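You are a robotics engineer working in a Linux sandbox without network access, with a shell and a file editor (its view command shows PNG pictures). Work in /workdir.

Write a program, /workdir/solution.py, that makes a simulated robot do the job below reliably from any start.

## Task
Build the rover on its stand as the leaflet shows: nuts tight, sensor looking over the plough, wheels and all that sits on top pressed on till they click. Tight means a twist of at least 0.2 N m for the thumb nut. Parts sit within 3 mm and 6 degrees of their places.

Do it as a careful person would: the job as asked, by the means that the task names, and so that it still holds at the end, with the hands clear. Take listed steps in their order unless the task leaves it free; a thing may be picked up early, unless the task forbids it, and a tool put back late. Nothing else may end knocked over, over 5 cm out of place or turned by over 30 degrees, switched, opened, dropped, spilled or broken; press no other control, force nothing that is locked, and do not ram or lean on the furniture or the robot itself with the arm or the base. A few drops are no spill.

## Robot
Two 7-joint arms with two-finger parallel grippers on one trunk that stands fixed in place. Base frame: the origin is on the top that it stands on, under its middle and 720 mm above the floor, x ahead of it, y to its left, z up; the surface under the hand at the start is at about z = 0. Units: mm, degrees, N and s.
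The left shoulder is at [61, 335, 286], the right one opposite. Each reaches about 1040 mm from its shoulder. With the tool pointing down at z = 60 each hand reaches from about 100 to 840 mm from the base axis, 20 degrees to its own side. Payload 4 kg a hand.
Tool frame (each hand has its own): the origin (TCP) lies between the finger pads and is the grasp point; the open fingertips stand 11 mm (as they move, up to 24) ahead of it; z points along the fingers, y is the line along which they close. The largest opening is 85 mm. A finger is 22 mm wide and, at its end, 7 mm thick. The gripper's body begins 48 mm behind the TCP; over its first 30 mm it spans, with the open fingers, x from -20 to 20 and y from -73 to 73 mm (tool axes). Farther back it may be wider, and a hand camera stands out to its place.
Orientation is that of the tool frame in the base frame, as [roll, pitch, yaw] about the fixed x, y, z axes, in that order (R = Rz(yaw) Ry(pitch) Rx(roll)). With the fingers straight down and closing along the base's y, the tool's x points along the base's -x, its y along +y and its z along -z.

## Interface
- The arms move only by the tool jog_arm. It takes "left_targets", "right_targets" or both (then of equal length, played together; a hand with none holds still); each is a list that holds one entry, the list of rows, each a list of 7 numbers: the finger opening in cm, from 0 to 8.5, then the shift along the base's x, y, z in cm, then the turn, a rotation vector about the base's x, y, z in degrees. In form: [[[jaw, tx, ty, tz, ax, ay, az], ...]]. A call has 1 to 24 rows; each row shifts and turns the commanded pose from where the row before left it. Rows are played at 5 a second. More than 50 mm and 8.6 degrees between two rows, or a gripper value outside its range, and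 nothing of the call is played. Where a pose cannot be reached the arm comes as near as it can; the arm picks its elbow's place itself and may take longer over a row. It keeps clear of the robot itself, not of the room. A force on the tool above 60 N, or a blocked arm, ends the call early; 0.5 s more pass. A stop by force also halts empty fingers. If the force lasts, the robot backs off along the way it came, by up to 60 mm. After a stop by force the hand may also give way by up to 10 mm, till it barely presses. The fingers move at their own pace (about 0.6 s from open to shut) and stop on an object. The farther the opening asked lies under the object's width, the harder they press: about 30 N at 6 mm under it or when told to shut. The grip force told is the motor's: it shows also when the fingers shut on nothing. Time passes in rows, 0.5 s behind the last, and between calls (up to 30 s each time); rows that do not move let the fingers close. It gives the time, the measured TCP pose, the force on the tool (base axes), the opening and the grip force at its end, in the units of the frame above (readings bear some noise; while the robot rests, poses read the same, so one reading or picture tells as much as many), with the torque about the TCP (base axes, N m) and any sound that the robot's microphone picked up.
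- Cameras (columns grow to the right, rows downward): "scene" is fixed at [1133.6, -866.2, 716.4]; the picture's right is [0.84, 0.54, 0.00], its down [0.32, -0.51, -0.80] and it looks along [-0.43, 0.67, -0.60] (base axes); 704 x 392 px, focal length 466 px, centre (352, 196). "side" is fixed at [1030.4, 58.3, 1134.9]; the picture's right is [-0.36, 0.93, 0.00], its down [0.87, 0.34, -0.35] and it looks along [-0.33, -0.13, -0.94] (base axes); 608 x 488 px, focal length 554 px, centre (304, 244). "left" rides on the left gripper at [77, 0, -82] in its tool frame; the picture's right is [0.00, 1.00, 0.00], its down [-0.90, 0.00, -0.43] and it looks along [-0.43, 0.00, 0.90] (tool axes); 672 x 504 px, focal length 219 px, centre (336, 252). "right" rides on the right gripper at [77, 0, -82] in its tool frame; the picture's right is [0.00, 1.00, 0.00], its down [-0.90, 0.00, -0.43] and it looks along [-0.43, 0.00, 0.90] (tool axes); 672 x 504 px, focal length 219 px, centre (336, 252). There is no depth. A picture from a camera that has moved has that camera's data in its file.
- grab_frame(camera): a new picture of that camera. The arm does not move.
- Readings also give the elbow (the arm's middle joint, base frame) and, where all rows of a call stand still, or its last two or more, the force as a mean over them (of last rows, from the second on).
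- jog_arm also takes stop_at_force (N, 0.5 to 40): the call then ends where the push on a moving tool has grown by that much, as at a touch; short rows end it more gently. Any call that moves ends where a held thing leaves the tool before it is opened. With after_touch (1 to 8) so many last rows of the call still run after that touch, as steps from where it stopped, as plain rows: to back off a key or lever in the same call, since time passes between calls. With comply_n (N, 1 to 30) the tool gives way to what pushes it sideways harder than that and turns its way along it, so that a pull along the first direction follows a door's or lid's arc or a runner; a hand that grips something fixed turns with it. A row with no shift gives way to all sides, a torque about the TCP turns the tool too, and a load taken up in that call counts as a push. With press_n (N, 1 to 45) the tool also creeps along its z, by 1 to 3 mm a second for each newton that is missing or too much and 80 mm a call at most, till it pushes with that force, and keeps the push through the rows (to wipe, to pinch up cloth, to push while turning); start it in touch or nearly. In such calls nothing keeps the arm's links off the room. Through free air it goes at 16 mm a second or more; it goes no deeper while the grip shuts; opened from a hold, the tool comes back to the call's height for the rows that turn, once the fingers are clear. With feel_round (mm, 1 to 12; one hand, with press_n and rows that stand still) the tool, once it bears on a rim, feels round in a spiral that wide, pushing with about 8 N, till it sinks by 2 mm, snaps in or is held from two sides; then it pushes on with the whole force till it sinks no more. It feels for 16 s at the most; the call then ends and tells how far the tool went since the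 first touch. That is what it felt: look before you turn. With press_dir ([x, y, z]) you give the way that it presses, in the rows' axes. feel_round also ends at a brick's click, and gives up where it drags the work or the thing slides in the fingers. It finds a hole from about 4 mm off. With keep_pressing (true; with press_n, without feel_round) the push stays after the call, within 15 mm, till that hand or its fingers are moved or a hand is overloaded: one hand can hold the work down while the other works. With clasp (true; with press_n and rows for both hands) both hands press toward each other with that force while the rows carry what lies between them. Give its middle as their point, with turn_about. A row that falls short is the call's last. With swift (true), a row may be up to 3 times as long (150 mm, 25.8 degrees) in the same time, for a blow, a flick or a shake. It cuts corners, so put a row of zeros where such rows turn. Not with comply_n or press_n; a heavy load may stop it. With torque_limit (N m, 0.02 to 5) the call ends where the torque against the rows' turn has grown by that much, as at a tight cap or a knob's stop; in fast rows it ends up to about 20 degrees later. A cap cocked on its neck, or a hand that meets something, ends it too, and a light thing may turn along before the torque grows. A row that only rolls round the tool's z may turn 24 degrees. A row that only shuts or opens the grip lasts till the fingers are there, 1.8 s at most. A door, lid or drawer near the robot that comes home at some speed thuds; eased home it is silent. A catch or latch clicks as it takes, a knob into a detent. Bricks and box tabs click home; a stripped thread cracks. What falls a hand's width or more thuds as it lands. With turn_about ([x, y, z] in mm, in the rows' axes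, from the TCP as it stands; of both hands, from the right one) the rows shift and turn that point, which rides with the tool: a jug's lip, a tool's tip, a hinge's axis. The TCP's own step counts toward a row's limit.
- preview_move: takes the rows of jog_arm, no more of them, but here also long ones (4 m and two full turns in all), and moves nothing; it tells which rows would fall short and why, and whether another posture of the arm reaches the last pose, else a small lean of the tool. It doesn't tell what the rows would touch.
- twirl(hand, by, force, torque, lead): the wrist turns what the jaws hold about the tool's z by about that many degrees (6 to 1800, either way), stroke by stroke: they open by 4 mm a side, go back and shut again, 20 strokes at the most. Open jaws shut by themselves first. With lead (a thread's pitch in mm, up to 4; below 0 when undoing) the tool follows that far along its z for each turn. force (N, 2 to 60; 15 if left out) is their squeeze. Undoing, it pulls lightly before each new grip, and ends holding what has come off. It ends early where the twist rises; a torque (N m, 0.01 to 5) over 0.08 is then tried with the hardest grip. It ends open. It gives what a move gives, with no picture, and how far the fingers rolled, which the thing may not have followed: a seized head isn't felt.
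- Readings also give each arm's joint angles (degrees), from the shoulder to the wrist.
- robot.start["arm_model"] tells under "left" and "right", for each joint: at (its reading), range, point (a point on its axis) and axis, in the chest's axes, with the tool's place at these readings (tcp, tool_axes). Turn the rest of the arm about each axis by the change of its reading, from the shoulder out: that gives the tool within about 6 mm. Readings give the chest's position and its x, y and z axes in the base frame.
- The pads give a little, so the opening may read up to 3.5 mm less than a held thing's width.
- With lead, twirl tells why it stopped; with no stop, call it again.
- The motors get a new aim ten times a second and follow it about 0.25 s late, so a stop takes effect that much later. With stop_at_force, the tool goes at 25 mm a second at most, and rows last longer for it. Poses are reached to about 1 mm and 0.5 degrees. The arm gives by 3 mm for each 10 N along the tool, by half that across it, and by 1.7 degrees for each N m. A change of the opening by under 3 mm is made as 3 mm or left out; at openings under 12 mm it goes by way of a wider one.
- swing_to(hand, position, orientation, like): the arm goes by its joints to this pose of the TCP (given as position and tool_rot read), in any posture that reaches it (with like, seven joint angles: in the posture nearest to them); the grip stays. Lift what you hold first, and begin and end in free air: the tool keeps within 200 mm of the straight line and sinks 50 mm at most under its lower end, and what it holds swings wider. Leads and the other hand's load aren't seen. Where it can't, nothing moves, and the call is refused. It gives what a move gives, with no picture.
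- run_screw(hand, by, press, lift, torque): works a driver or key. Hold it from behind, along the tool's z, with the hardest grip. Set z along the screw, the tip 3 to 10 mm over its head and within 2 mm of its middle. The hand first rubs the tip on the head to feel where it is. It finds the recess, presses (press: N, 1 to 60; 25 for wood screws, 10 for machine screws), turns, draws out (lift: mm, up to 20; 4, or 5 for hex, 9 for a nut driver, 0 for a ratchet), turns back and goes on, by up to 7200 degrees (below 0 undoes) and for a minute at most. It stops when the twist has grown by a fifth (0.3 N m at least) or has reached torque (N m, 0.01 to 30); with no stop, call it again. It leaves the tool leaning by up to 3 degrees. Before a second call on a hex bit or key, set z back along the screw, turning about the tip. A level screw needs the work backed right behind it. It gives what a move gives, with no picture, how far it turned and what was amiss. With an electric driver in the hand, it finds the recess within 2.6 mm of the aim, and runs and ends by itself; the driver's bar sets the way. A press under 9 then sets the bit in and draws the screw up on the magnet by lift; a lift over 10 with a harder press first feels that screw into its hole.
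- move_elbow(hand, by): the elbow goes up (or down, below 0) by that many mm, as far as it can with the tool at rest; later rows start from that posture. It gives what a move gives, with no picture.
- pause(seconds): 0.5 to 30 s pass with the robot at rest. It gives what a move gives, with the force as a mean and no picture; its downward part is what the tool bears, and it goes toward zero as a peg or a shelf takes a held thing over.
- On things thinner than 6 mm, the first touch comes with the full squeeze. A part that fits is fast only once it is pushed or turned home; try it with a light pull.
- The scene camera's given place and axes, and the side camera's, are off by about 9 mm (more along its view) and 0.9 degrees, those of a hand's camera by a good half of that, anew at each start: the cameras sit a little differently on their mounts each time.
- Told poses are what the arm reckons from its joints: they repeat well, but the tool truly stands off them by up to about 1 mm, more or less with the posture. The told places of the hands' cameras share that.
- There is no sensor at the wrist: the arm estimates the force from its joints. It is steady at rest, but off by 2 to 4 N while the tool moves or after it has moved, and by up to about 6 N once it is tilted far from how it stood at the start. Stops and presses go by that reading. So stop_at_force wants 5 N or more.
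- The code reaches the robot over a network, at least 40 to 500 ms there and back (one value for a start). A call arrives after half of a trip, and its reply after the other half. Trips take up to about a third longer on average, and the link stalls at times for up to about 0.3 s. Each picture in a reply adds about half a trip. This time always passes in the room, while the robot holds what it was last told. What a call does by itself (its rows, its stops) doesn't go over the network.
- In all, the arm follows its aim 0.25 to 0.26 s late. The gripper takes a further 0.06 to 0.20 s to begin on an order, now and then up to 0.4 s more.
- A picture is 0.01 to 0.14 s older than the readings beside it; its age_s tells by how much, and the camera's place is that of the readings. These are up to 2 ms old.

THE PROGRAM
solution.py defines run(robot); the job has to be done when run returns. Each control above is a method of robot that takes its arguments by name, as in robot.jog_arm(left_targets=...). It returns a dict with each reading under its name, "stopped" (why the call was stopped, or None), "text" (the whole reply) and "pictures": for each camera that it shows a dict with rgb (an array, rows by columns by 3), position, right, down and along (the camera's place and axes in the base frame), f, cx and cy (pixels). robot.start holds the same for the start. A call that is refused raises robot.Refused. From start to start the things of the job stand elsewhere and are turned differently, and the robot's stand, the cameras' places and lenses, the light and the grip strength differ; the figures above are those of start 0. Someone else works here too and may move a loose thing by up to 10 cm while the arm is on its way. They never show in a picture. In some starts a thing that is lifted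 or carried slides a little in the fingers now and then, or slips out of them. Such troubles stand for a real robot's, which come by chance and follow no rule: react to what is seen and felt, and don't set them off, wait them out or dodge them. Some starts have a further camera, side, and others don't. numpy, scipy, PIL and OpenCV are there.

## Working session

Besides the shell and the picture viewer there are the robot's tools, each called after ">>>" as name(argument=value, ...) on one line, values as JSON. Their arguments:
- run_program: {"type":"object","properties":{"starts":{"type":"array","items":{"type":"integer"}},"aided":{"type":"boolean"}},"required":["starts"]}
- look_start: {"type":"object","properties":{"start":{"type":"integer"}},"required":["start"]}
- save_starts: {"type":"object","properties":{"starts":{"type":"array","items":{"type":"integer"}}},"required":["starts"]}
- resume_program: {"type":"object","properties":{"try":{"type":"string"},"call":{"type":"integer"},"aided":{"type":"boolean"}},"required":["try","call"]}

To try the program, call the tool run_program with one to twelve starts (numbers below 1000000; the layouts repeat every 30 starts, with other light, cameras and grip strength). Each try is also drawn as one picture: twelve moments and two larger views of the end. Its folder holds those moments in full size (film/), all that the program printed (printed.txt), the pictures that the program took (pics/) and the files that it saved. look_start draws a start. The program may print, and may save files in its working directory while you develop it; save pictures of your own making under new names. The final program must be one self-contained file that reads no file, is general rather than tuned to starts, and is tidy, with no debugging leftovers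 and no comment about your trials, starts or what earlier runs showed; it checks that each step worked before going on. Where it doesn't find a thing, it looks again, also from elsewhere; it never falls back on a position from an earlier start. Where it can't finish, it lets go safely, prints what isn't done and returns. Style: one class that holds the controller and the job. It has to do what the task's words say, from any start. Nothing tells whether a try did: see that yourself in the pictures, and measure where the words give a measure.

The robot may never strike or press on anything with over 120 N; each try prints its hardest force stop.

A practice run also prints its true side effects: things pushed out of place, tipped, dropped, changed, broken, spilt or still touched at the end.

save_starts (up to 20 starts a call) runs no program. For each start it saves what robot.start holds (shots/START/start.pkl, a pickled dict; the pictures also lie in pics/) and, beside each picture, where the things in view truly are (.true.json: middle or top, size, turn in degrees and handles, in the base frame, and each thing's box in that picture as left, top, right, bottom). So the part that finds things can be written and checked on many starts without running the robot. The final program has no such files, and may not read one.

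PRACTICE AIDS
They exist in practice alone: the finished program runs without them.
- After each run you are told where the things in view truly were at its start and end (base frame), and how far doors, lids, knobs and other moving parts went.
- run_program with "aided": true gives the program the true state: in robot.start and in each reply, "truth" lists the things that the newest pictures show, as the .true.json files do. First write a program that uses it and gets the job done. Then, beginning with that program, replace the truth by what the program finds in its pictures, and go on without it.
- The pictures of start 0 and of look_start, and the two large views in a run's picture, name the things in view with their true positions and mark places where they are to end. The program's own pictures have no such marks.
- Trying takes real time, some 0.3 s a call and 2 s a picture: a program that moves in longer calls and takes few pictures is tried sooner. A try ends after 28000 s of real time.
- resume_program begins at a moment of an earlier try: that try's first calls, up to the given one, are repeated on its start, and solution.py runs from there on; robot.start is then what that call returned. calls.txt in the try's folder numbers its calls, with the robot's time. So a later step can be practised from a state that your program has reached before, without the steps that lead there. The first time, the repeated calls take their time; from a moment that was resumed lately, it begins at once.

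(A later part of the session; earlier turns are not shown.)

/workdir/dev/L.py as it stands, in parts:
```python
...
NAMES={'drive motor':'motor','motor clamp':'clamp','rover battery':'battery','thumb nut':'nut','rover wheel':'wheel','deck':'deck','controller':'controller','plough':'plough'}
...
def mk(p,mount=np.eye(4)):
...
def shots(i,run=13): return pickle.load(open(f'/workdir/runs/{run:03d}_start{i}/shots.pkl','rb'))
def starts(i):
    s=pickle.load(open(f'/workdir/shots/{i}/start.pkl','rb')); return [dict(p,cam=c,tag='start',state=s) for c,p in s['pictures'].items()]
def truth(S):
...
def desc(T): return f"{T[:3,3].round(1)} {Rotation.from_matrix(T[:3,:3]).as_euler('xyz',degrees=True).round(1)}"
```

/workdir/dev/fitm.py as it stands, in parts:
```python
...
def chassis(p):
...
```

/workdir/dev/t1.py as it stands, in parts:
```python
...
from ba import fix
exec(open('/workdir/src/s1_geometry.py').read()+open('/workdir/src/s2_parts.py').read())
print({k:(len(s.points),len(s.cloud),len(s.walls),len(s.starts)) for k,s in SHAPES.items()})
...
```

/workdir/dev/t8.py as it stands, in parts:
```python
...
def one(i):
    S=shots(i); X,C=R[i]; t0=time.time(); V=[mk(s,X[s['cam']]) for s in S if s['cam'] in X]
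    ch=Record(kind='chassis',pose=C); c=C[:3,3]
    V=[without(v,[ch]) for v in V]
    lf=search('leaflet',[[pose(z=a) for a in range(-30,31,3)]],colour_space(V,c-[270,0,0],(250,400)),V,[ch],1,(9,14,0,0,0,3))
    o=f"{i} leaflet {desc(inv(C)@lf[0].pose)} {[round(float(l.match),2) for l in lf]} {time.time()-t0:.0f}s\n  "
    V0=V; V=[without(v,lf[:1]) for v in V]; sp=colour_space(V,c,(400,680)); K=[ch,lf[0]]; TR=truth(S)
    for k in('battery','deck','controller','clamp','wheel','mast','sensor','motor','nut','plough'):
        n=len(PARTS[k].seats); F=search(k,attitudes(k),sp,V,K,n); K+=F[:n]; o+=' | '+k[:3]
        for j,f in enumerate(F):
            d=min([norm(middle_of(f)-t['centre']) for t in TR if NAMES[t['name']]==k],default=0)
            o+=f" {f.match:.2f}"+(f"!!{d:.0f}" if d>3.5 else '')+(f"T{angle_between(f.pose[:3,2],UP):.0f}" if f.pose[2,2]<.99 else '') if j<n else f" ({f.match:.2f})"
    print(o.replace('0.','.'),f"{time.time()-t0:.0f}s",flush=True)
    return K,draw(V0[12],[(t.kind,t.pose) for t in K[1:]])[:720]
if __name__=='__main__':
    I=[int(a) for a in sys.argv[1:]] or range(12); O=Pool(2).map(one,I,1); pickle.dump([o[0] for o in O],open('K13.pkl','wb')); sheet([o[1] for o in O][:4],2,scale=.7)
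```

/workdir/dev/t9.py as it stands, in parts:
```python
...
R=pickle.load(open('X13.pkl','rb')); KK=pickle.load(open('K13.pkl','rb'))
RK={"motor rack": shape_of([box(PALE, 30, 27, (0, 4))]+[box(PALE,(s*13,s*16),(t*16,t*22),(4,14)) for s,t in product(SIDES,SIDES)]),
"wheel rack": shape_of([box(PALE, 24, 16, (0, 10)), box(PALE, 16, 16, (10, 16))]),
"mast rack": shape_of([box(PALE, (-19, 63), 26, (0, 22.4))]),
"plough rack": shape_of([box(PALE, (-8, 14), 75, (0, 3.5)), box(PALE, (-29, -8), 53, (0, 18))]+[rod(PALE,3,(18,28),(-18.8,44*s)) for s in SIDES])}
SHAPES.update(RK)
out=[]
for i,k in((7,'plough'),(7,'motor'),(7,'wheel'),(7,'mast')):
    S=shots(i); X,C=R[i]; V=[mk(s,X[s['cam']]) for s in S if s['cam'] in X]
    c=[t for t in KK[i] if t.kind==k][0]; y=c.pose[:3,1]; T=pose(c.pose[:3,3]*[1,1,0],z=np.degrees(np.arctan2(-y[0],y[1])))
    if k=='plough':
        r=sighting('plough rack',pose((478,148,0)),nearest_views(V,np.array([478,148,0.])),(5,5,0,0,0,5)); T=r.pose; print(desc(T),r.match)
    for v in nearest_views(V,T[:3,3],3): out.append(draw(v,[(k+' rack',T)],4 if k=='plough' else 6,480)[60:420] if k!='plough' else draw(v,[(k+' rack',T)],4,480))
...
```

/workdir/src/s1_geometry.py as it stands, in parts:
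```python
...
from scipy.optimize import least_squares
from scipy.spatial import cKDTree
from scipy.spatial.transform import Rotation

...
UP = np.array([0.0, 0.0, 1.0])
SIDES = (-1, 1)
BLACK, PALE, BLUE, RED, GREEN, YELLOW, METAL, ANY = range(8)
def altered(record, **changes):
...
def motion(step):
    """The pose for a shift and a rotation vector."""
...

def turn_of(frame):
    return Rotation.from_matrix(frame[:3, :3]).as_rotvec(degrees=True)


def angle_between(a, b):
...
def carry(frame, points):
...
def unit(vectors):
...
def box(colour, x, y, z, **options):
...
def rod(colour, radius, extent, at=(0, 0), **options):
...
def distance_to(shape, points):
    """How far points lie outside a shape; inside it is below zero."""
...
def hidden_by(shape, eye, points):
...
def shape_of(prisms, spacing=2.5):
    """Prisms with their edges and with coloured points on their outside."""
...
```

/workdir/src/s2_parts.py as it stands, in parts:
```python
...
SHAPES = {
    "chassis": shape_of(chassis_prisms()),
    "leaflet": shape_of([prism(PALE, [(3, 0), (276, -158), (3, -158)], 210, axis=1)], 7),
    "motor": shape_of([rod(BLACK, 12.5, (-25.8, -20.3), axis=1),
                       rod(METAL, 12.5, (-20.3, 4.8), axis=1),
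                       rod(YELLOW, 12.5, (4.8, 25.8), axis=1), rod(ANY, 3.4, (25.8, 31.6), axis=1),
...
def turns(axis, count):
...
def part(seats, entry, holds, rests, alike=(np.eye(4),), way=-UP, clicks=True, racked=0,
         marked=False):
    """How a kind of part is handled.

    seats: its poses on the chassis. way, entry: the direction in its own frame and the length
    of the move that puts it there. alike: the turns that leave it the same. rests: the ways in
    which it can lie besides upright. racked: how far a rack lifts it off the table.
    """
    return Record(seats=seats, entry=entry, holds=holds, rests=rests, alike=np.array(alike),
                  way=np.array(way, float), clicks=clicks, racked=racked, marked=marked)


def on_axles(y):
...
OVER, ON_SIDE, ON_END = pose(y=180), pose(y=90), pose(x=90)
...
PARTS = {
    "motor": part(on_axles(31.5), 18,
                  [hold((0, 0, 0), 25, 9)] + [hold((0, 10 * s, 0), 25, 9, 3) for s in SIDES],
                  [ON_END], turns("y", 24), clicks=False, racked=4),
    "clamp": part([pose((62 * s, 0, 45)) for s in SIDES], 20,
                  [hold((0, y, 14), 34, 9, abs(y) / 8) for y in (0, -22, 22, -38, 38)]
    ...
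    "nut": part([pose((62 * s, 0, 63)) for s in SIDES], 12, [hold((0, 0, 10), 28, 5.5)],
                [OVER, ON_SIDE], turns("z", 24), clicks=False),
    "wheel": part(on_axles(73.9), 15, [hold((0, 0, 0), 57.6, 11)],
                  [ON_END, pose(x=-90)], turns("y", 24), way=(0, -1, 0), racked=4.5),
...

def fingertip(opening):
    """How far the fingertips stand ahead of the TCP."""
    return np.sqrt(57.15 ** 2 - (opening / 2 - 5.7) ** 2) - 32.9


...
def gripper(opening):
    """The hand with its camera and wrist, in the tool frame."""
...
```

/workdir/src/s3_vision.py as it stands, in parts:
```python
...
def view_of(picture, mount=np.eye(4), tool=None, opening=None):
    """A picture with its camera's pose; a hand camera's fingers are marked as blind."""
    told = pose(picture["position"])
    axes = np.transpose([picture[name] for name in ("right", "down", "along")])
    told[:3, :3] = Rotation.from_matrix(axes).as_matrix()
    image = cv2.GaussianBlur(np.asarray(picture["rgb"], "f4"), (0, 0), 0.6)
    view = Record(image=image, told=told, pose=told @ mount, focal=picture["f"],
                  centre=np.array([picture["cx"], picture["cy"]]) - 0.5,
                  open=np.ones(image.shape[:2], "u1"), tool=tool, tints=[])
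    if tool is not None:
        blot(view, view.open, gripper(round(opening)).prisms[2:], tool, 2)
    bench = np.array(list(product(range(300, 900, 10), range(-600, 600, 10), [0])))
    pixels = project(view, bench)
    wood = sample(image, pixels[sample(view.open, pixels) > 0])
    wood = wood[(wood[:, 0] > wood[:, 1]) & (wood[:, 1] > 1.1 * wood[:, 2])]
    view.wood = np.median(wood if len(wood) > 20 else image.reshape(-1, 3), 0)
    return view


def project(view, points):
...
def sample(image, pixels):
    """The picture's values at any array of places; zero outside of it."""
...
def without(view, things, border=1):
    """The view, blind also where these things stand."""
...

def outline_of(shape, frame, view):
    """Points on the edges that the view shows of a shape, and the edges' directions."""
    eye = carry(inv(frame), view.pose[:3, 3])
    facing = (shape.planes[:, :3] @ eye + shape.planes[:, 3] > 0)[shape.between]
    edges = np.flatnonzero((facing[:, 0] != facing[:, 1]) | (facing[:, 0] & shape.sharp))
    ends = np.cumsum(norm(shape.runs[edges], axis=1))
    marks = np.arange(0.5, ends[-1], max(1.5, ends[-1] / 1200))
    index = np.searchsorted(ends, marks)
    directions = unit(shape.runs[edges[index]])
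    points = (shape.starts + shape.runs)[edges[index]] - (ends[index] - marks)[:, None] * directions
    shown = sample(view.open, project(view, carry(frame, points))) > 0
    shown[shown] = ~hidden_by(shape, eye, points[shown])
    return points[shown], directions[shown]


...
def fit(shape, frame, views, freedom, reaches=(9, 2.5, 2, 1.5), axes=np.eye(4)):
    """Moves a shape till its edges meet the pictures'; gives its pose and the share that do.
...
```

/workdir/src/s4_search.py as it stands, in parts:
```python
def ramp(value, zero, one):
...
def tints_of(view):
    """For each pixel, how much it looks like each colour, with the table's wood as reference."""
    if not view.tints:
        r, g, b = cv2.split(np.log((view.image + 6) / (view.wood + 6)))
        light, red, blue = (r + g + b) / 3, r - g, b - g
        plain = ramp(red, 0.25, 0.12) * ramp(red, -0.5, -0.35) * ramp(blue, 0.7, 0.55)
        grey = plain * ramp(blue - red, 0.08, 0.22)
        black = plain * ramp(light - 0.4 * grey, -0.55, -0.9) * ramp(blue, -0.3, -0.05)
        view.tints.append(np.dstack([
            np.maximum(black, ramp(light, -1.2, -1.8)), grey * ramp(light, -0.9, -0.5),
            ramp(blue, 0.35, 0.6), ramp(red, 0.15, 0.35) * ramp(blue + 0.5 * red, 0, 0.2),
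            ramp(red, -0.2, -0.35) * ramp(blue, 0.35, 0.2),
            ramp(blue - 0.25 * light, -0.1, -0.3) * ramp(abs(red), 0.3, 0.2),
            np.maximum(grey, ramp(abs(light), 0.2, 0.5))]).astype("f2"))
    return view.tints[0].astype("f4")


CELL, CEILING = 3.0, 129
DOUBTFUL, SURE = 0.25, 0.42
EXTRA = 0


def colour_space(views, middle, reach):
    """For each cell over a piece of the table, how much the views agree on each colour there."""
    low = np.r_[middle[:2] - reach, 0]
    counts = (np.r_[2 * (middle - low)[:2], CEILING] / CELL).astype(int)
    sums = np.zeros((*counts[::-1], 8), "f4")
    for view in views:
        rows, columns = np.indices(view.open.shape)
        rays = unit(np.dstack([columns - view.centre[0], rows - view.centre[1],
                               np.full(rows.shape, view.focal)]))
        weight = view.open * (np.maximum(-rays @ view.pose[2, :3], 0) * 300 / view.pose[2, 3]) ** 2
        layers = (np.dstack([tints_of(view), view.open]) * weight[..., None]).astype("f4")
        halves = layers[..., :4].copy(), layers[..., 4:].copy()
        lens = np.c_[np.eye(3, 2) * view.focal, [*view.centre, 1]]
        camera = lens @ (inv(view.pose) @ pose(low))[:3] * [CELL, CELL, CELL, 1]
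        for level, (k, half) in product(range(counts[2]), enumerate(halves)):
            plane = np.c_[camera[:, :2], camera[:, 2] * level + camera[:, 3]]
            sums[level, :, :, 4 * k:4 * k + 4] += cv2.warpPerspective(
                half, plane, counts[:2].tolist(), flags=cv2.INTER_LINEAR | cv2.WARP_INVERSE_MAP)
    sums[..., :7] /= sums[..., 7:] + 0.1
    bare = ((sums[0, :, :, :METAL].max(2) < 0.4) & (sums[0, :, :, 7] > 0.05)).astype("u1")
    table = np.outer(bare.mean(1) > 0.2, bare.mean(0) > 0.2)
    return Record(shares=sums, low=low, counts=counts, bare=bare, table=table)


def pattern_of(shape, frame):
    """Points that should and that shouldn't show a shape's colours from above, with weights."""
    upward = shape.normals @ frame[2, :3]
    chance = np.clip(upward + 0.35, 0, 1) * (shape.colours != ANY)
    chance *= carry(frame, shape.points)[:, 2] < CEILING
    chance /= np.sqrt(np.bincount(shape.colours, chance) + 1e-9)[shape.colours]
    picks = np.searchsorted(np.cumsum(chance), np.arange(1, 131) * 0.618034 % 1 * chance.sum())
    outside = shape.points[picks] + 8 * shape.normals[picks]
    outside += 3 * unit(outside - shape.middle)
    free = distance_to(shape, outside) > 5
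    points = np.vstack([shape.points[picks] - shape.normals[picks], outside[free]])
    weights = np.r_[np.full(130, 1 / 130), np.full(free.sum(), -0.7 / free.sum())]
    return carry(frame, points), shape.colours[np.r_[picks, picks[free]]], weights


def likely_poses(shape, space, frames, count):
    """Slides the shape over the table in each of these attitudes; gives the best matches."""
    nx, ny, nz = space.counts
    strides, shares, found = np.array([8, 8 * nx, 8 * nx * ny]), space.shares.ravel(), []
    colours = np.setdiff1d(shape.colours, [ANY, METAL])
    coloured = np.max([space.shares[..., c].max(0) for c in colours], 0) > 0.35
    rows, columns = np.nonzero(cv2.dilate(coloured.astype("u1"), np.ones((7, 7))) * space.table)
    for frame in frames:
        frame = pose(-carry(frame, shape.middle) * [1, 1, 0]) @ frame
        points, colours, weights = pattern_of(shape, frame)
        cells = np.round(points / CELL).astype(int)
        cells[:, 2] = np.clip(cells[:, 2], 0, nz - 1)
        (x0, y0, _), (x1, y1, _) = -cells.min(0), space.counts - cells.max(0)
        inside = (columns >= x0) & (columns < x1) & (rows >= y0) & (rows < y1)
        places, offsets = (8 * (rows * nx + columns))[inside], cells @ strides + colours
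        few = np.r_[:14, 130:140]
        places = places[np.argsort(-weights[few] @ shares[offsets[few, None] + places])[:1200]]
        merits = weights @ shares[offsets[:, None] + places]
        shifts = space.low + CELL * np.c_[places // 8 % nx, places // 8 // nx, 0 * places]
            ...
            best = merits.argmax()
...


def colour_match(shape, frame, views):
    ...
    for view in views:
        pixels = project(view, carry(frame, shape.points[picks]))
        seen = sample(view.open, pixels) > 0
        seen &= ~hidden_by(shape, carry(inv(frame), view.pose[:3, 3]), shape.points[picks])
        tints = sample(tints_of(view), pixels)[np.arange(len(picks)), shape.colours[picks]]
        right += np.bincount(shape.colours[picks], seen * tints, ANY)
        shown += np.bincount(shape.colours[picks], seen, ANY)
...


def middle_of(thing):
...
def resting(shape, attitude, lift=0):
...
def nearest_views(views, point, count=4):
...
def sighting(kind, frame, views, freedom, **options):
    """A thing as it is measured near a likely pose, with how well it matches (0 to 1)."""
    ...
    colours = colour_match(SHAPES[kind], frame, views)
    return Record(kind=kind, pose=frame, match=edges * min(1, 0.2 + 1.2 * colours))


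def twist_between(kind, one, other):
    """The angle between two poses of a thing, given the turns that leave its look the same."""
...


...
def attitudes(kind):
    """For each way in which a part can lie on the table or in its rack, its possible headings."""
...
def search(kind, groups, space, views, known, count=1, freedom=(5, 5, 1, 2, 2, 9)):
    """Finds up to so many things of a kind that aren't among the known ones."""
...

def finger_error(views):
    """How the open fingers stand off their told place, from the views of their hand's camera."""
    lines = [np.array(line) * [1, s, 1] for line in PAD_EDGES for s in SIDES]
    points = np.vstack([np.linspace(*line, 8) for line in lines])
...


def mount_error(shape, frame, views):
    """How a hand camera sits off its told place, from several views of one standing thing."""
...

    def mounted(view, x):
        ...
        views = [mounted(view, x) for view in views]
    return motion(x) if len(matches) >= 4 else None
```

View /workdir/tmp/a.jpg

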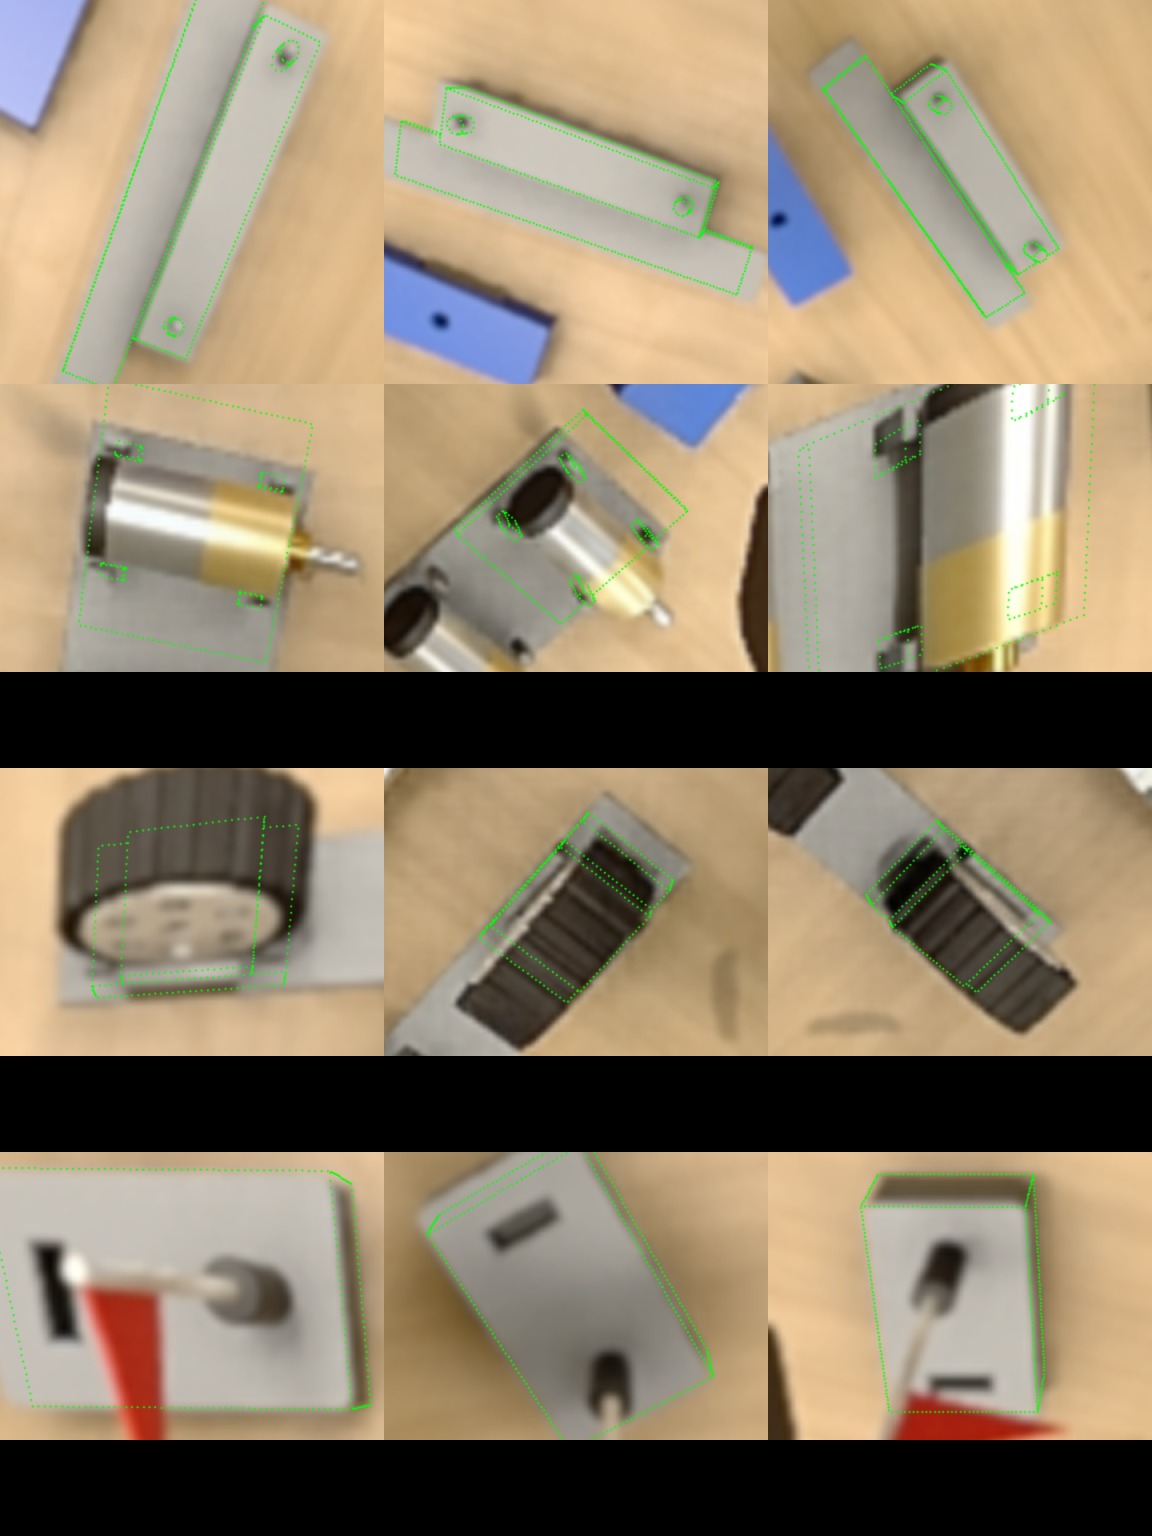

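```bash
cd /workdir; grep -h -o -E "(stopped|heard|the (left|right) tool)[^;]*" runs/0{08,09,10,11,12}*/printed.txt | sed 's/[0-9.]\+/N/g' | sort | uniq -c | sort -rn | cut -c1-260 | head -20; grep -h -i "batt" -A1 runs/011*/printed.txt | cut -c1-300 | head; grep -h -A3 -B3 "controller" runs/011*/printed.txt | cut -c1-330 | tail -14; tail -5 runs/012*/calls.txt | cut -c1-250
```

```text
     12 stopped in row N (right hand): the force on the tool changed by as much as was asked
      5 stopped in row N (left hand): the force on the tool changed by as much as was asked
      4 stopped: the twist at the wrist rose to the torque asked for
      1 the right tool went since the first touch: [N, N, N] heard: snap stopped in row N (right hand): it sank and bears again, or is held from two sides
      1 the right tool went since the first touch: [N, -N, -N] heard: snap hardest press of base, trunk or arm so far: N N stopped in row N (right hand): it sank and bears again, or is held from two sides
      1 the right tool went since the first touch: [N, -N, -N]
      1 the right tool went since the first touch: [-N, -N, N]
      1 the right tool went since the first touch: [-N, -N, -N] heard: snap stopped in row N (right hand): it sank and bears again, or is held from two sides
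      1 the right tool went since the first touch: [-N, -N, -N] heard: snap hardest press of base, trunk or arm so far: N N stopped in row N (right hand): it sank and bears again, or is held from two sides
      1 the left tool went since the first touch: [N, -N, -N] heard: snap hardest press of base, trunk or arm so far: N N stopped in row N (left hand): it sank and bears again, or is held from two sides
      1 the left tool went since the first touch: [-N, N, N] stopped in row N (left hand): it sank and bears again, or is held from two sides
      1 the left tool went since the first touch: [-N, -N, N] heard: snap stopped in row N (left hand): it sank and bears again, or is held from two sides
      1 the left tool went since the first touch: [-N, -N, -N] stopped in row N (left hand): it sank and bears again, or is held from two sides
      1 stopped', 'text', 'time_s', 'the right tool went since the first touch', 'heard', 'stopped in row N (right hand)', 'truth', 'pictures']
      1 stopped', 'text', 'time_s', 'the left tool went since the first touch', 'heard', 'stopped in row N (left hand)', 'truth', 'pictures']
      1 stopped', 'text', 'time_s', 'left_position', 'left_tool_rot', 'left_force', 'left_mean force', 'left_torque', 'left_width', 'left_grip_force', 'left_joint angles', 'left_elbow', 'right_position', 'right_tool_rot', 'right_force', 'right_mean force', 'ri
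   truth rover battery up [326.0, -518.0, 154.0] -145.0 0 [141.0, 167.0]
   truth rover battery hover [491.0, -423.0, 13.0] -119.0 0 [0.0, 26.0]
down t 460.6 [689.7, 20.1, 59.7] F [-0.8, -0.6, 0.4] w 0.0 g 21.8
--
   truth rover battery touch [491.0, -423.0, 13.0] -119.0 0 [0.0, 26.0]
feel t 480.4 [689.1, 18.8, 23.9] F [1.0, -2.0, 9.4] w 0.0 g 21.4 the right tool went since the first touch: [-1.3, -1.5, 0.0]
   truth rover battery pressed [491.0, -423.0, 13.0] -119.0 0 [0.0, 26.0]
open t 483.6 [688.3, 18.3, 22.2] F [-1.4, -0.4, -0.2] w 53.6 g 0.0
   truth rover battery placed [491.0, -423.0, 13.0] -119.0 0 [0.0, 26.0]
grip t 495.7 [655.7, -539.1, 23.2] F [-2.2, -0.3, 2.1] w 54.8 g 30.1
open t 515.5 [590.8, -200.2, 89.6] F [-0.7, 0.2, 0.7] w 65.5 g 0.1
   truth deck placed [591.0, -200.0, 74.0] -90.0 0 [66.0, 81.0]
grip t 533.1 [741.4, 67.8, 33.2] F [0.4, -2.6, 2.6] w 46.1 g 30.0
   truth controller up [749.0, 65.0, 151.0] 164.0 0 [139.0, 163.0]
   truth controller hover [591.0, -200.0, 102.0] 90.0 0 [90.0, 114.0]
down t 544.5 [590.7, -192.6, 106.7] F [-1.0, -2.6, -0.3] w 46.1 g 29.9 stopped in row 6 (left hand): the force on the tool changed by as much as was asked; the commanded pose now lies on the row's line, as far along as the tool got
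[ 591.2        -191.3         105.00723238]
   truth controller touch [591.0, -200.0, 85.0] 90.0 0 [73.0, 98.0]
feel t 552.8 [590.2, -190.6, 106.9] F [-0.6, -4.8, 1.7] w 46.1 g 30.5 the left tool went since the first touch: [-0.9, 1.7, 0.2] stopped in row 5 (left hand): it sank and bears again, or is held from two sides; the commanded pose is now the measured one
   truth controller pressed [590.0, -199.0, 86.0] 90.0 1 [73.0, 99.0]
open t 554.5 [589.7, -190.6, 105.5] F [-0.1, -2.0, -2.3] w 56.0 g 0.0
   truth controller placed [590.0, -199.0, 85.0] 90.0 0 [73.0, 97.0]
133.50668120384216 555.7
288 690.8 s jog_arm
289 691.1 s grab_frame
290 692.5 s jog_arm
291 693.8 s jog_arm
292 694.1 s grab_frame
```

```bash
cd /workdir; python - <<'E'
s=open('src/s2_parts.py').read()
s=s.replace('''                       2),
}
''','''                       2),
    "motor rack": shape_of([box(PALE, 30, 27, (0, 4))]
                           + [box(PALE, (s * 13, s * 16), (t * 18, t * 24), (4, 14))
                              for s, t in product(SIDES, SIDES)]),
    "wheel rack": shape_of([box(PALE, 40, 18, (0, 4)), box(PALE, 24, 12, (4, 10)),
                            box(PALE, 16, 16, (4, 16))]),
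    "mast rack": shape_of([box(PALE, (-19, 63), 26, (0, 22.4))]),
    "plough rack": shape_of([box(PALE, (-8, 14), 85, (0, 3.5)), box(PALE, (-30, -8), 54, (0, 18))]
                            + [rod(ANY, 3, (18, 26), (-18.8, s * 44), edged=False) for s in SIDES]),
}
''')
s=s.replace('part(on_axles(73.9), 15,','part(on_axles(73.9), 15,')
a=s.index('PAD_EDGES'); b=s.index('def fingertip')
s=s[:a]+'\n'+s[b:]
s=s.replace('[OVER, ON_SIDE], turns("z", 24)','[OVER, ON_SIDE], turns("z", 12)')
open('src/s2_parts.py','w').write(s)

s=open('src/s4_search.py').read()
a=s.index('def finger_error'); b=s.index('def mount_error')
s=s[:a]+s[b:]
s=s.replace('''        pixels = project(view, carry(frame, shape.points[picks]))
        seen = sample(view.open, pixels) > 0
        seen &= ~hidden_by(shape, carry(inv(frame), view.pose[:3, 3]), shape.points[picks])
        tints = sample(tints_of(view), pixels)[np.arange(len(picks)), shape.colours[picks]]
''','''        seen = in_sight(view, shape, frame, shape.points[picks])
        tints = sample(tints_of(view), project(view, carry(frame, shape.points[picks])))
        tints = tints[np.arange(len(picks)), shape.colours[picks]] / 255
''')
s=s.replace('''        view.tints.append(np.dstack([
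''','''        view.tints.append(np.uint8(255 * np.dstack([
''').replace('''ramp(abs(light), 0.2, 0.5))]).astype("f2"))
    return view.tints[0].astype("f4")''','''ramp(abs(light), 0.2, 0.5)), np.ones_like(light)])))
    return view.tints[0]''')
a=s.index('    sums = np.zeros((*counts'); b=s.index('def pattern_of')
s=s[:a]+'''    layers, shares = [], np.zeros((*counts[::-1], 8), "u1")
    for view in views:
        rows, columns = np.indices(view.open.shape)
        rays = unit(np.dstack([columns - view.centre[0], rows - view.centre[1],
                               np.full(rows.shape, view.focal)]))
        steepness = np.maximum(-rays @ view.pose[2, :3], 0) * min(1, 300 / view.pose[2, 3])
        lens = np.c_[np.eye(3, 2) * view.focal, [*view.centre, 1]]
        weighted = tints_of(view) * (view.open * steepness ** 2).astype("f4")[..., None]
        layers.append((lens @ (inv(view.pose) @ pose(low))[:3] * [CELL, CELL, CELL, 1],
                       [half.astype("u1") for half in np.dsplit(weighted, 2)]))
    for level in range(counts[2]):
        sums = np.zeros((2, counts[1], counts[0], 4), "f4")
        for (camera, halves), k in product(layers, range(2)):
            plane = np.c_[camera[:, :2], camera[:, 2] * level + camera[:, 3]]
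            sums[k] += cv2.warpPerspective(halves[k], plane, counts[:2].tolist(),
                                           flags=cv2.INTER_LINEAR | cv2.WARP_INVERSE_MAP)
        shares[level] = np.dstack(sums * (255 / (sums[1, :, :, 3:] + 25)))
    bare = (shares[0, :, :, :METAL].max(2) < 100) & (shares[0, :, :, ANY] > 80)
    table = np.zeros_like(bare)
    rows, columns = (np.flatnonzero(bare.mean(axis) > 0.1) for axis in (1, 0))
    if len(rows) and len(columns):
        table[rows[0]:rows[-1], columns[0]:columns[-1]] = True
    return Record(shares=shares, low=low, counts=counts, bare=bare, table=table)


'''+s[b:]
s=s.replace("merits = weights @ shares[offsets[:, None] + places]","merits = weights @ shares[offsets[:, None] + places] / 255").replace("for c in colours], 0) > 0.35","for c in colours], 0) > 90")
s=s.replace("EXTRA = 0\n","").replace(" + EXTRA","")
s=s.replace('''    return motion(x) if len(matches) >= 4 else None
''','''    return motion(x) if len(matches) >= 4 else None


def find_chassis(views):
    """Roughly where the chassis stands, by its colours alone."""
    space = colour_space(views, np.array([600, 0, 0]), (330, 600))
    guesses = likely_poses(SHAPES["chassis"], space, turns("z", 90), 1)
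    return max(guesses, key=lambda guess: guess[0])[1] if guesses else None


def find_leaflet(views, space, known):
    freedom, headings = (9, 14, 0, 0, 0, 3), [pose(z=angle) for angle in range(-30, 31, 3)]
    for rough in search("leaflet", [headings], space, views, known, 1, freedom):
        showing = nearest_views(views, rough.pose[:3, 3], 6)
        return [best_of(sighting("leaflet", rough.pose @ pose((0, y, 0)), showing, freedom)
                        for y in range(-120, 121, 15))]
    return []


''')
s=s.replace('''def twist_between''','''def best_of(sightings):
    return max(sightings, key=lambda thing: thing.match)


def levelled(frame):
    """The pose, with an axis that is all but upright set upright."""
    axis = frame[:3, abs(frame[2, :3]).argmax()]
    lean = np.degrees(np.cross(axis * np.sign(axis[2]), UP))
    return turned(frame, lean) if norm(lean) < 2.5 else frame


def twist_between''')
open('src/s4_search.py','w').write(s)

s=open('src/s3_vision.py').read()
s=s.replace('''    shown = sample(view.open, project(view, carry(frame, points))) > 0
    shown[shown] = ~hidden_by(shape, eye, points[shown])
''','''    shown = in_sight(view, shape, frame, points)
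''').replace('''def outline_of''','''def in_sight(view, shape, frame, points):
    """Which points of a shape are hidden neither by itself nor by the view's screens."""
    shown = sample(view.open, project(view, carry(frame, points))) > 0
    for screen, place in [(shape, frame)] + [(SHAPES[s.kind], s.pose) for s in view.screens]:
        shown[shown] = ~hidden_by(screen, carry(inv(place), view.pose[:3, 3]),
                                  carry(inv(place) @ frame, points[shown]))
    return shown


def outline_of''').replace("tool=tool, tints=[])","screens=[], tints=[])")
open('src/s3_vision.py','w').write(s)
s=open('src/s1_geometry.py').read()
s=s.replace('''def turn_of''','''def shifted(frame, shift):
    return pose(shift) @ frame


def turned(frame, turn):
    """The pose, turned on the spot by a rotation vector."""
    return motion(np.r_[frame[:3, 3], turn]) @ shifted(frame, -frame[:3, 3])


def turn_of''').replace("from scipy.spatial import cKDTree\n","")
open('src/s1_geometry.py','w').write(s)
E
cat > src/s5_plan.py <<'E'
# ---------------------------------------------------------------------------------- planning

HANDS = {"left": 1, "right": -1}
OTHER = {"left": "right", "right": "left"}
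LINKS = (420.8, 314.3, 309.5)
WIDE, HOVER, STEEPEST = 85, 75, 53


def pointing_down(at, yaw):
    return pose(at, z=yaw, y=180)


def shoulder_of(hand):
    return np.array([60, 330 * HANDS[hand], 285.8])


def parking(hand):
    return pointing_down((370, 380 * HANDS[hand], 330), 90 * HANDS[hand])


def senses_of(hand):
    side = HANDS[hand]
    return np.array([-side, 1, side, 1, side, 1, side])


def wrist_of(hand, tool):
    """The wrist, from the shoulder."""
    return carry(tool, -LINKS[2] * UP) - shoulder_of(hand)


def lean_of(tool):
    return angle_between(tool[:3, 2], -UP)


def joints_for(hand, tool):
    """The joint angles that give a tool pose with the elbow at its highest, or None."""
    upper, fore, _ = LINKS
    wrist = wrist_of(hand, tool)
    if not 270 < norm(wrist) < 724 or wrist[0] < 70:
        return None
    bend = np.arccos((wrist @ wrist - upper ** 2 - fore ** 2) / (2 * upper * fore))
    dip = np.arccos(unit(wrist)[2]) - np.arctan2(fore * np.sin(bend), upper + fore * np.cos(bend))
    heading, dip, bend = np.degrees([np.arctan2(wrist[1], wrist[0]), dip, bend])
    rest = pose(y=-dip - bend, z=-heading) @ tool
    twist = np.degrees(np.arctan(rest[1, 2] / (rest[0, 2] + 1e-9)))
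    rest = pose(z=-twist) @ rest
    nod, roll = np.degrees(np.arctan2([rest[0, 2], -rest[1, 0]], [rest[2, 2], -rest[1, 1]]))
    if abs(nod) > 112 or abs(roll) > 165:
        return None
    return senses_of(hand) * [heading, dip, 0, bend, twist, nod, roll]


def arm_of(hand, joints):
    """Points along an arm, and its tool's pose."""
    angles, frame, points = senses_of(hand) * joints, pose(shoulder_of(hand)), []
    for k, length in enumerate(LINKS):
        frame = frame @ pose(z=angles[2 * k], y=angles[2 * k + 1]) @ pose(length * UP)
        points.append(carry(frame, np.outer(np.arange(-9, 1) * length / 10, UP)))
    return np.vstack(points), frame @ pose(z=angles[6] + 180)


def room_of(things):
    """What the arms have to keep clear of."""
    clouds = [carry(thing.pose, SHAPES[thing.kind].cloud) for thing in things]
    middles = [thing.pose[1, 3] for thing in things if thing.kind == "chassis"] or [0]
    return Record(things=things, cloud=np.vstack(clouds + [np.empty((0, 3))]), known={},
                  sides=(min(middles[0] - 660, -400), max(middles[0] + 660, 400)),
                  arms={hand: arm_of(hand, joints_for(hand, parking(hand)))[0] for hand in HANDS})


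def gap_to(shape, points, reach=40):
    near = ((points > shape.corners.min(0) - reach) & (points < shape.corners.max(0) + reach))
    return distance_to(shape, points[near.all(1)]).min(initial=reach)


def swept(points, direction, lengths):
    return np.vstack([points + length * direction for length in lengths])


def arm_margin(room, hand, points):
    """By how much an arm clears the leaflet, the other arm and the room beside the table."""
    margins = [distance_to(SHAPES[t.kind], carry(inv(t.pose), points[:-3])).min() - 65
               for t in room.things if t.kind == "leaflet"]
    return min(*margins, points[:, 1].min() - room.sides[0], room.sides[1] - points[:, 1].max(),
               norm(points[:, None] - room.arms[OTHER[hand]], axis=2).min() - 190)


def reach_for(room, hand, tool):
    """The posture in which a hand works at a tool pose, with its cost; or None."""
    raised = [shifted(tool, HOVER * way) for way in (UP, -tool[:3, 2])]
    joints = joints_for(hand, tool)
    if joints is None or any(joints_for(hand, frame) is None for frame in raised):
        return None
    margin = arm_margin(room, hand, arm_of(hand, joints)[0])
    cost = (5 * ramp(norm(wrist_of(hand, tool)), 680, 724) + 2 * ramp(abs(joints[5]), 18, 5)
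            + 3 * ramp(margin, 25, 0))
    return Record(joints=joints, cost=cost) if margin > 0 else None


def fingers_for(room, tool, width):
    """The opening and the sideways shift with which the fingers best get to a grip; or None."""
    def gap_of(opening, shift, points):
        hand = gripper(round(opening))
        floor = carry(tool @ pose((0, shift, 0)), hand.corners)[:, 2].min()
        return gap_to(hand, points - [0, shift, 0], 6) if floor > 1 else -1

    points, choices = carry(inv(tool), room.cloud), []
    points = points[(abs(points[:, :2]) < 130).all(1)]
    shut = gap_of(width, 0, swept(points, -tool[2, :3], (0, 10, 25, 45)))
    points = swept(points, UP, (0, 8, 20, 45))
    for spare, shift in ((16, 0), (10, 0), (6, 0), (8, 3), (8, -3)) if shut > 0 else ():
        opening = max(12, width + spare)
        gap = min(shut, gap_of(opening, shift, points))
        cost = 8 * ramp(gap, 5, 0) ** 2 + 6 * ramp(spare / 2 - abs(shift), 7, 0) ** 2
        if gap > 0:
            choices.append(Record(opening=opening, shift=shift, cost=cost))
    return cheapest(choices)


def cheapest(choices):
    return min(filter(None, choices), key=lambda choice: choice.cost, default=None)


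def access(room, hand, tool, width):
    """How a hand gets to a grip and away from it, with the cost; or None."""
    key = (np.round(tool, 2) + 0.0).tobytes()
    if (key, hand) not in room.known:
        room.known[key, hand] = reach_for(room, hand, tool)
    arm = room.known[key, hand]
    if arm and (key, width) not in room.known:
        room.known[key, width] = fingers_for(room, tool, width)
    fingers = arm and room.known[key, width]
    return fingers and altered(fingers, joints=arm.joints, cost=arm.cost + fingers.cost)


def grips_for(thing):
    """The ways to take a thing from above as it lies: tool poses in its own frame."""
    traits = PARTS[thing.kind]
    for turn, spot in product(traits.alike, traits.holds):
        frame = thing.pose @ turn @ spot.frame
        if abs(frame[2, 0]) > 0.65:
            continue
        down = unit(frame[:3, 0] * frame[2, 0] - UP)
        bite = min(spot.bite, frame[2, 3] - 2)
        for side, tilt in product(SIDES, (0, -12, 12, -24, 24, -35, 35, -45, 45)):
            tool, closing = frame.copy(), side * frame[:3, 0]
            tool[:3, :3] = np.c_[np.cross(closing, down), closing, down]
            sine, cosine = -np.sin(np.radians(tilt)), np.cos(np.radians(tilt))
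            x = 11 * np.clip(sine / 0.6, -1, 1) - bite * sine
            z = fingertip(spot.width) - (bite - (11 * np.sign(sine) - x) * sine) / cosine
            tool = tool @ pose(y=tilt) @ pose((-x, 0, -z))
            if lean_of(tool) < STEEPEST:
                yield Record(frame=inv(thing.pose) @ tool, width=spot.width,
                             cost=spot.cost + (lean_of(tool) / 16) ** 2 + 4 * abs(closing[2]))


def suits(shape, grip):
    """Whether the hand gets to a grip without touching the rest of the part."""
    points = swept(carry(inv(grip.frame), shape.cloud), UP, (0, 10, 25, 45))
    return gap_to(gripper(round(grip.width + 5)), points) > 0.5


def plan_move(room, thing, goal, steepest=STEEPEST, limit=60):
    """The cheapest way to bring a thing to a pose in one grip, or None."""
    best, shape, ends = None, SHAPES[thing.kind], goal @ PARTS[thing.kind].alike
    for grip in sorted(grips_for(thing), key=lambda g: g.cost):
        leans = np.degrees(np.arccos(-(ends @ grip.frame)[:, 2, 2].clip(-1, 1)))
        costs = np.where(leans < steepest, grip.cost + (leans / 12) ** 2, np.inf)
        if costs.min() >= limit or not suits(shape, grip):
            continue
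        for hand in HANDS:
            take = access(room, hand, thing.pose @ grip.frame, grip.width)
            for k in np.argsort(costs) if take else ():
                if costs[k] + take.cost >= limit:
                    break
                put = access(room, hand, ends[k] @ grip.frame, grip.width)
                if put:
                    cost = costs[k] + take.cost + put.cost + max(abs(put.joints - take.joints)) / 70
                    if cost < limit:
                        limit = cost
                        best = Record(thing=thing, hand=hand, grip=grip, take=take, put=put,
                                      goal=ends[k], cost=cost)
    return best


def crowds(other, kind, frames, margin):
    """Whether a thing comes nearer than the margin to a part in any of these poses."""
    shape, cloud = SHAPES[kind], carry(other.pose, SHAPES[other.kind].cloud)
    return any(gap_to(shape, carry(inv(frame), cloud), margin + 1) < margin for frame in frames)


E
cat > src/s6_job.py <<'E'
# --------------------------------------------------------------------------------------- job

# Where a hand looks from: x, y outward from the chassis, z and yaw.
SURVEY = [(470, 380, 230, 20), (560, 170, 240, 50), (660, 20, 220, 90), (740, 170, 220, 135),
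          (640, 340, 240, 170), (480, 400, 230, 110)]
EASIEST_FIRST = ("battery", "deck", "controller", "clamp", "wheel", "mast", "sensor", "motor",
                 "nut", "plough")


class RoverBuilder:
    """The controller and the job. A step that goes wrong raises RuntimeError."""

    def __init__(self, robot):
        self.robot, self.state = robot, robot.start
        self.hand, self.opening = "right", WIDE
        self.mounts = {hand: np.eye(4) for hand in HANDS}
        self.chassis = self.load = self.bare = None
        self.fixtures, self.loose, self.built = [], [], []
        self.rover = SHAPES["chassis"]
        self.clicked = False

    # ---- moving

    def call(self, control, **arguments):
        """Runs a control, notes a click or the loss of the load, and gives why it stopped."""
        try:
            self.state = getattr(self.robot, control)(**arguments)
        except self.robot.Refused as refusal:
            raise RuntimeError(f"{control} was refused: {refusal}") from refusal
        self.clicked |= any(sound in str(self.state.get("heard")) for sound in ("snap", "click"))
        if self.load and self.reading("width") < 0.4 * self.load.width:
            lost, self.load = self.load, None
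            lost.thing.pose, lost.thing.lost = self.tool() @ lost.frame, True
            raise RuntimeError(f"the {lost.thing.kind} slipped out of the fingers")
        return self.state["stopped"]

    def reading(self, name, hand=None):
        return np.array(self.state[f"{hand or self.hand}_{name}"], float)

    def tool(self, hand=None):
        roll, pitch, yaw = self.reading("tool_rot", hand)
        return pose(self.reading("position", hand), z=yaw, y=pitch, x=roll)

    def play(self, step, count, **options):
        row = [self.opening / 10, *map(float, step)]
        for done in range(0, count, 24):
            rows = {f"{self.hand}_targets": [[row] * min(24, count - done)]}
            if self.call("jog_arm", **rows, **options):
                break
        return self.state["stopped"]

    def jog(self, goal, pace=30, **options):
        """Moves the tool in a straight line, by so many mm a row; gives why it stopped early."""
        tool = self.tool()
        shift, turn = goal[:3, 3] - tool[:3, 3], turn_of(goal @ inv(tool))
        count = int(max(norm(shift) / pace, norm(turn) / 5)) + 1
        return self.play(np.r_[shift / 10, turn] / count, count, **options)

    def move(self, goal, **options):
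        if self.jog(goal, **options):
            raise RuntimeError(f"the {self.hand} hand met something on its way")

    def ease(self, goal):
        """Moves slowly, feeling for anything in the way."""
        self.move(goal, pace=4.5, stop_at_force=9)

    def settle(self, goal):
        for _ in range(3):
            error = inv(self.tool()) @ goal
            if norm(error[:3, 3]) > 0.25 or norm(turn_of(error)) > 0.4:
                self.move(goal, pace=10)

    def open_to(self, opening, shift=0):
        self.opening = float(min(opening, WIDE))
        self.play(np.r_[self.tool()[:3, 1] * shift / 10, 0, 0, 0], 1)

    def press(self, way, force, **options):
        return self.play(np.zeros(6), 6, press_n=force, press_dir=way.tolist(), **options)

    def things(self, but=()):
        every = ([self.chassis] if self.chassis else []) + self.fixtures + self.built + self.loose
        return [t for t in every if not t.lost and all(t is not other for other in but)]

    def raised(self, tool, height):
        """A tool pose lifted to a height at least, and drawn in as far as the arm needs."""
        tool = shifted(tool, max(0, height - tool[2, 3]) * UP)
        wrist = wrist_of(self.hand, tool)
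        excess = norm(wrist[:2]) - np.sqrt(723 ** 2 - wrist[2] ** 2)
        return shifted(tool, -max(excess, 0) * unit(wrist * [1, 1, 0]))

    def swing_margin(self, room, first, last):
        """By how much arm, hand and load clear everything between two postures."""
        bodies, margins = [(gripper(round(float(self.reading("width")))), np.eye(4))], []
        if self.load:
            bodies.append((SHAPES[self.load.thing.kind], self.load.frame))
        for joints in np.linspace(first, last, int(max(abs(last - first)) / 3) + 2):
            points, tool = arm_of(self.hand, joints)
            margins.append(arm_margin(room, self.hand, points))
            for shape, frame in bodies:
                margins += [gap_to(shape, carry(inv(tool @ frame), room.cloud), 25) - 20,
                            carry(tool @ frame, shape.corners)[:, 2].min() - 75]
        return min(margins)

    def travel(self, goal):
        """Swings the hand to a pose, rising first as far as the things on the way demand."""
        room, routes = room_of(self.things([self.load and self.load.thing])), []
        idle = OTHER[self.hand]
        room.arms[idle] = arm_of(idle, self.reading("joint angles", idle))[0]
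        now, usual = self.reading("joint angles"), joints_for(self.hand, self.tool())
        for height in (0, 120, 150, 180, 220, 270, 330, 400):
            ends = [self.raised(frame, height) for frame in (self.tool(), goal)]
            first, last = (joints_for(self.hand, frame) for frame in ends)
            if last is not None:
                first = now if first is None or usual is None or max(abs(first - usual)) > 60 \
                    else now + first - usual
                margin = self.swing_margin(room, first, last)
                routes.append(Record(ends=ends, joints=last, cost=round(-margin)))
                if margin >= 0:
                    break
        route = cheapest(routes)
        if not route:
            raise RuntimeError(f"the {self.hand} hand can't get there")
        if norm(route.ends[0] - self.tool()) > 1:
            self.move(route.ends[0])
        angles = Rotation.from_matrix(goal[:3, :3]).as_euler("xyz", degrees=True)
        if self.call("swing_to", hand=self.hand, position=route.ends[1][:3, 3].tolist(),
                     orientation=angles.tolist(), like=route.joints.tolist()):
            raise RuntimeError(f"the {self.hand} arm was stopped in its swing")
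        return route.ends[1]

    def use(self, hand):
        """Goes on with this hand, once the other is out of its way."""
        if hand != self.hand:
            self.park()
            self.hand = hand

    def park(self):
        self.travel(parking(self.hand))
        if self.opening < WIDE:
            self.open_to(WIDE)

    # ---- looking

    def look(self):
        picture = self.robot.grab_frame(camera=self.hand)["pictures"][self.hand]
        return view_of(picture, self.mounts[self.hand], self.tool(), float(self.reading("width")))

    def look_from(self, spots):
        """Views from those of some places and yaws that the hand reaches, leaning if it must."""
        room, views = room_of(self.things()), []
        for at, yaw in spots:
            outward = unit(np.cross(at - shoulder_of(self.hand), UP))
            for lean in range(0, 41, 10):
                tool = turned(pointing_down(at, yaw), lean * outward)
                joints = joints_for(self.hand, tool)
                if joints is not None and self.swing_margin(room, joints, joints) >= 0:
                    self.travel(tool)
                    views.append(self.look())
                    break
        return views

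    def survey(self, middle, rise):
        """Each hand's views of its half of the table."""
        views = {}
        for hand in (self.hand, OTHER[self.hand]):
            self.use(hand)
            side = HANDS[hand]
            views[hand] = self.look_from([((x - rise, middle + side * y, z + rise), side * yaw)
                                          for x, y, z, yaw in SURVEY])
        return views

    def take_stock(self):
        """Finds the chassis, calibrates the hand cameras on it and finds all other things."""
        views = [view_of(picture, np.eye(4), self.tool(name), WIDE) if name in HANDS
                 else view_of(picture) for name, picture in self.state["pictures"].items()]
        rough = find_chassis(views)
        self.use(OTHER[self.hand])
        for rise in (0, 25, -15):
            seen = self.survey(0 if rough is None else rough[1, 3], rise)
            rough, views = find_chassis(seen["left"] + seen["right"]), []
            if rough is None:
                continue
            mounts = {hand: mount_error(self.rover, rough, nearest_views(own, rough[:3, 3], 6))
                      for hand, own in seen.items()}
            if all(mount is not None for mount in mounts.values()):
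                break
        else:
            raise RuntimeError("the chassis wasn't found")
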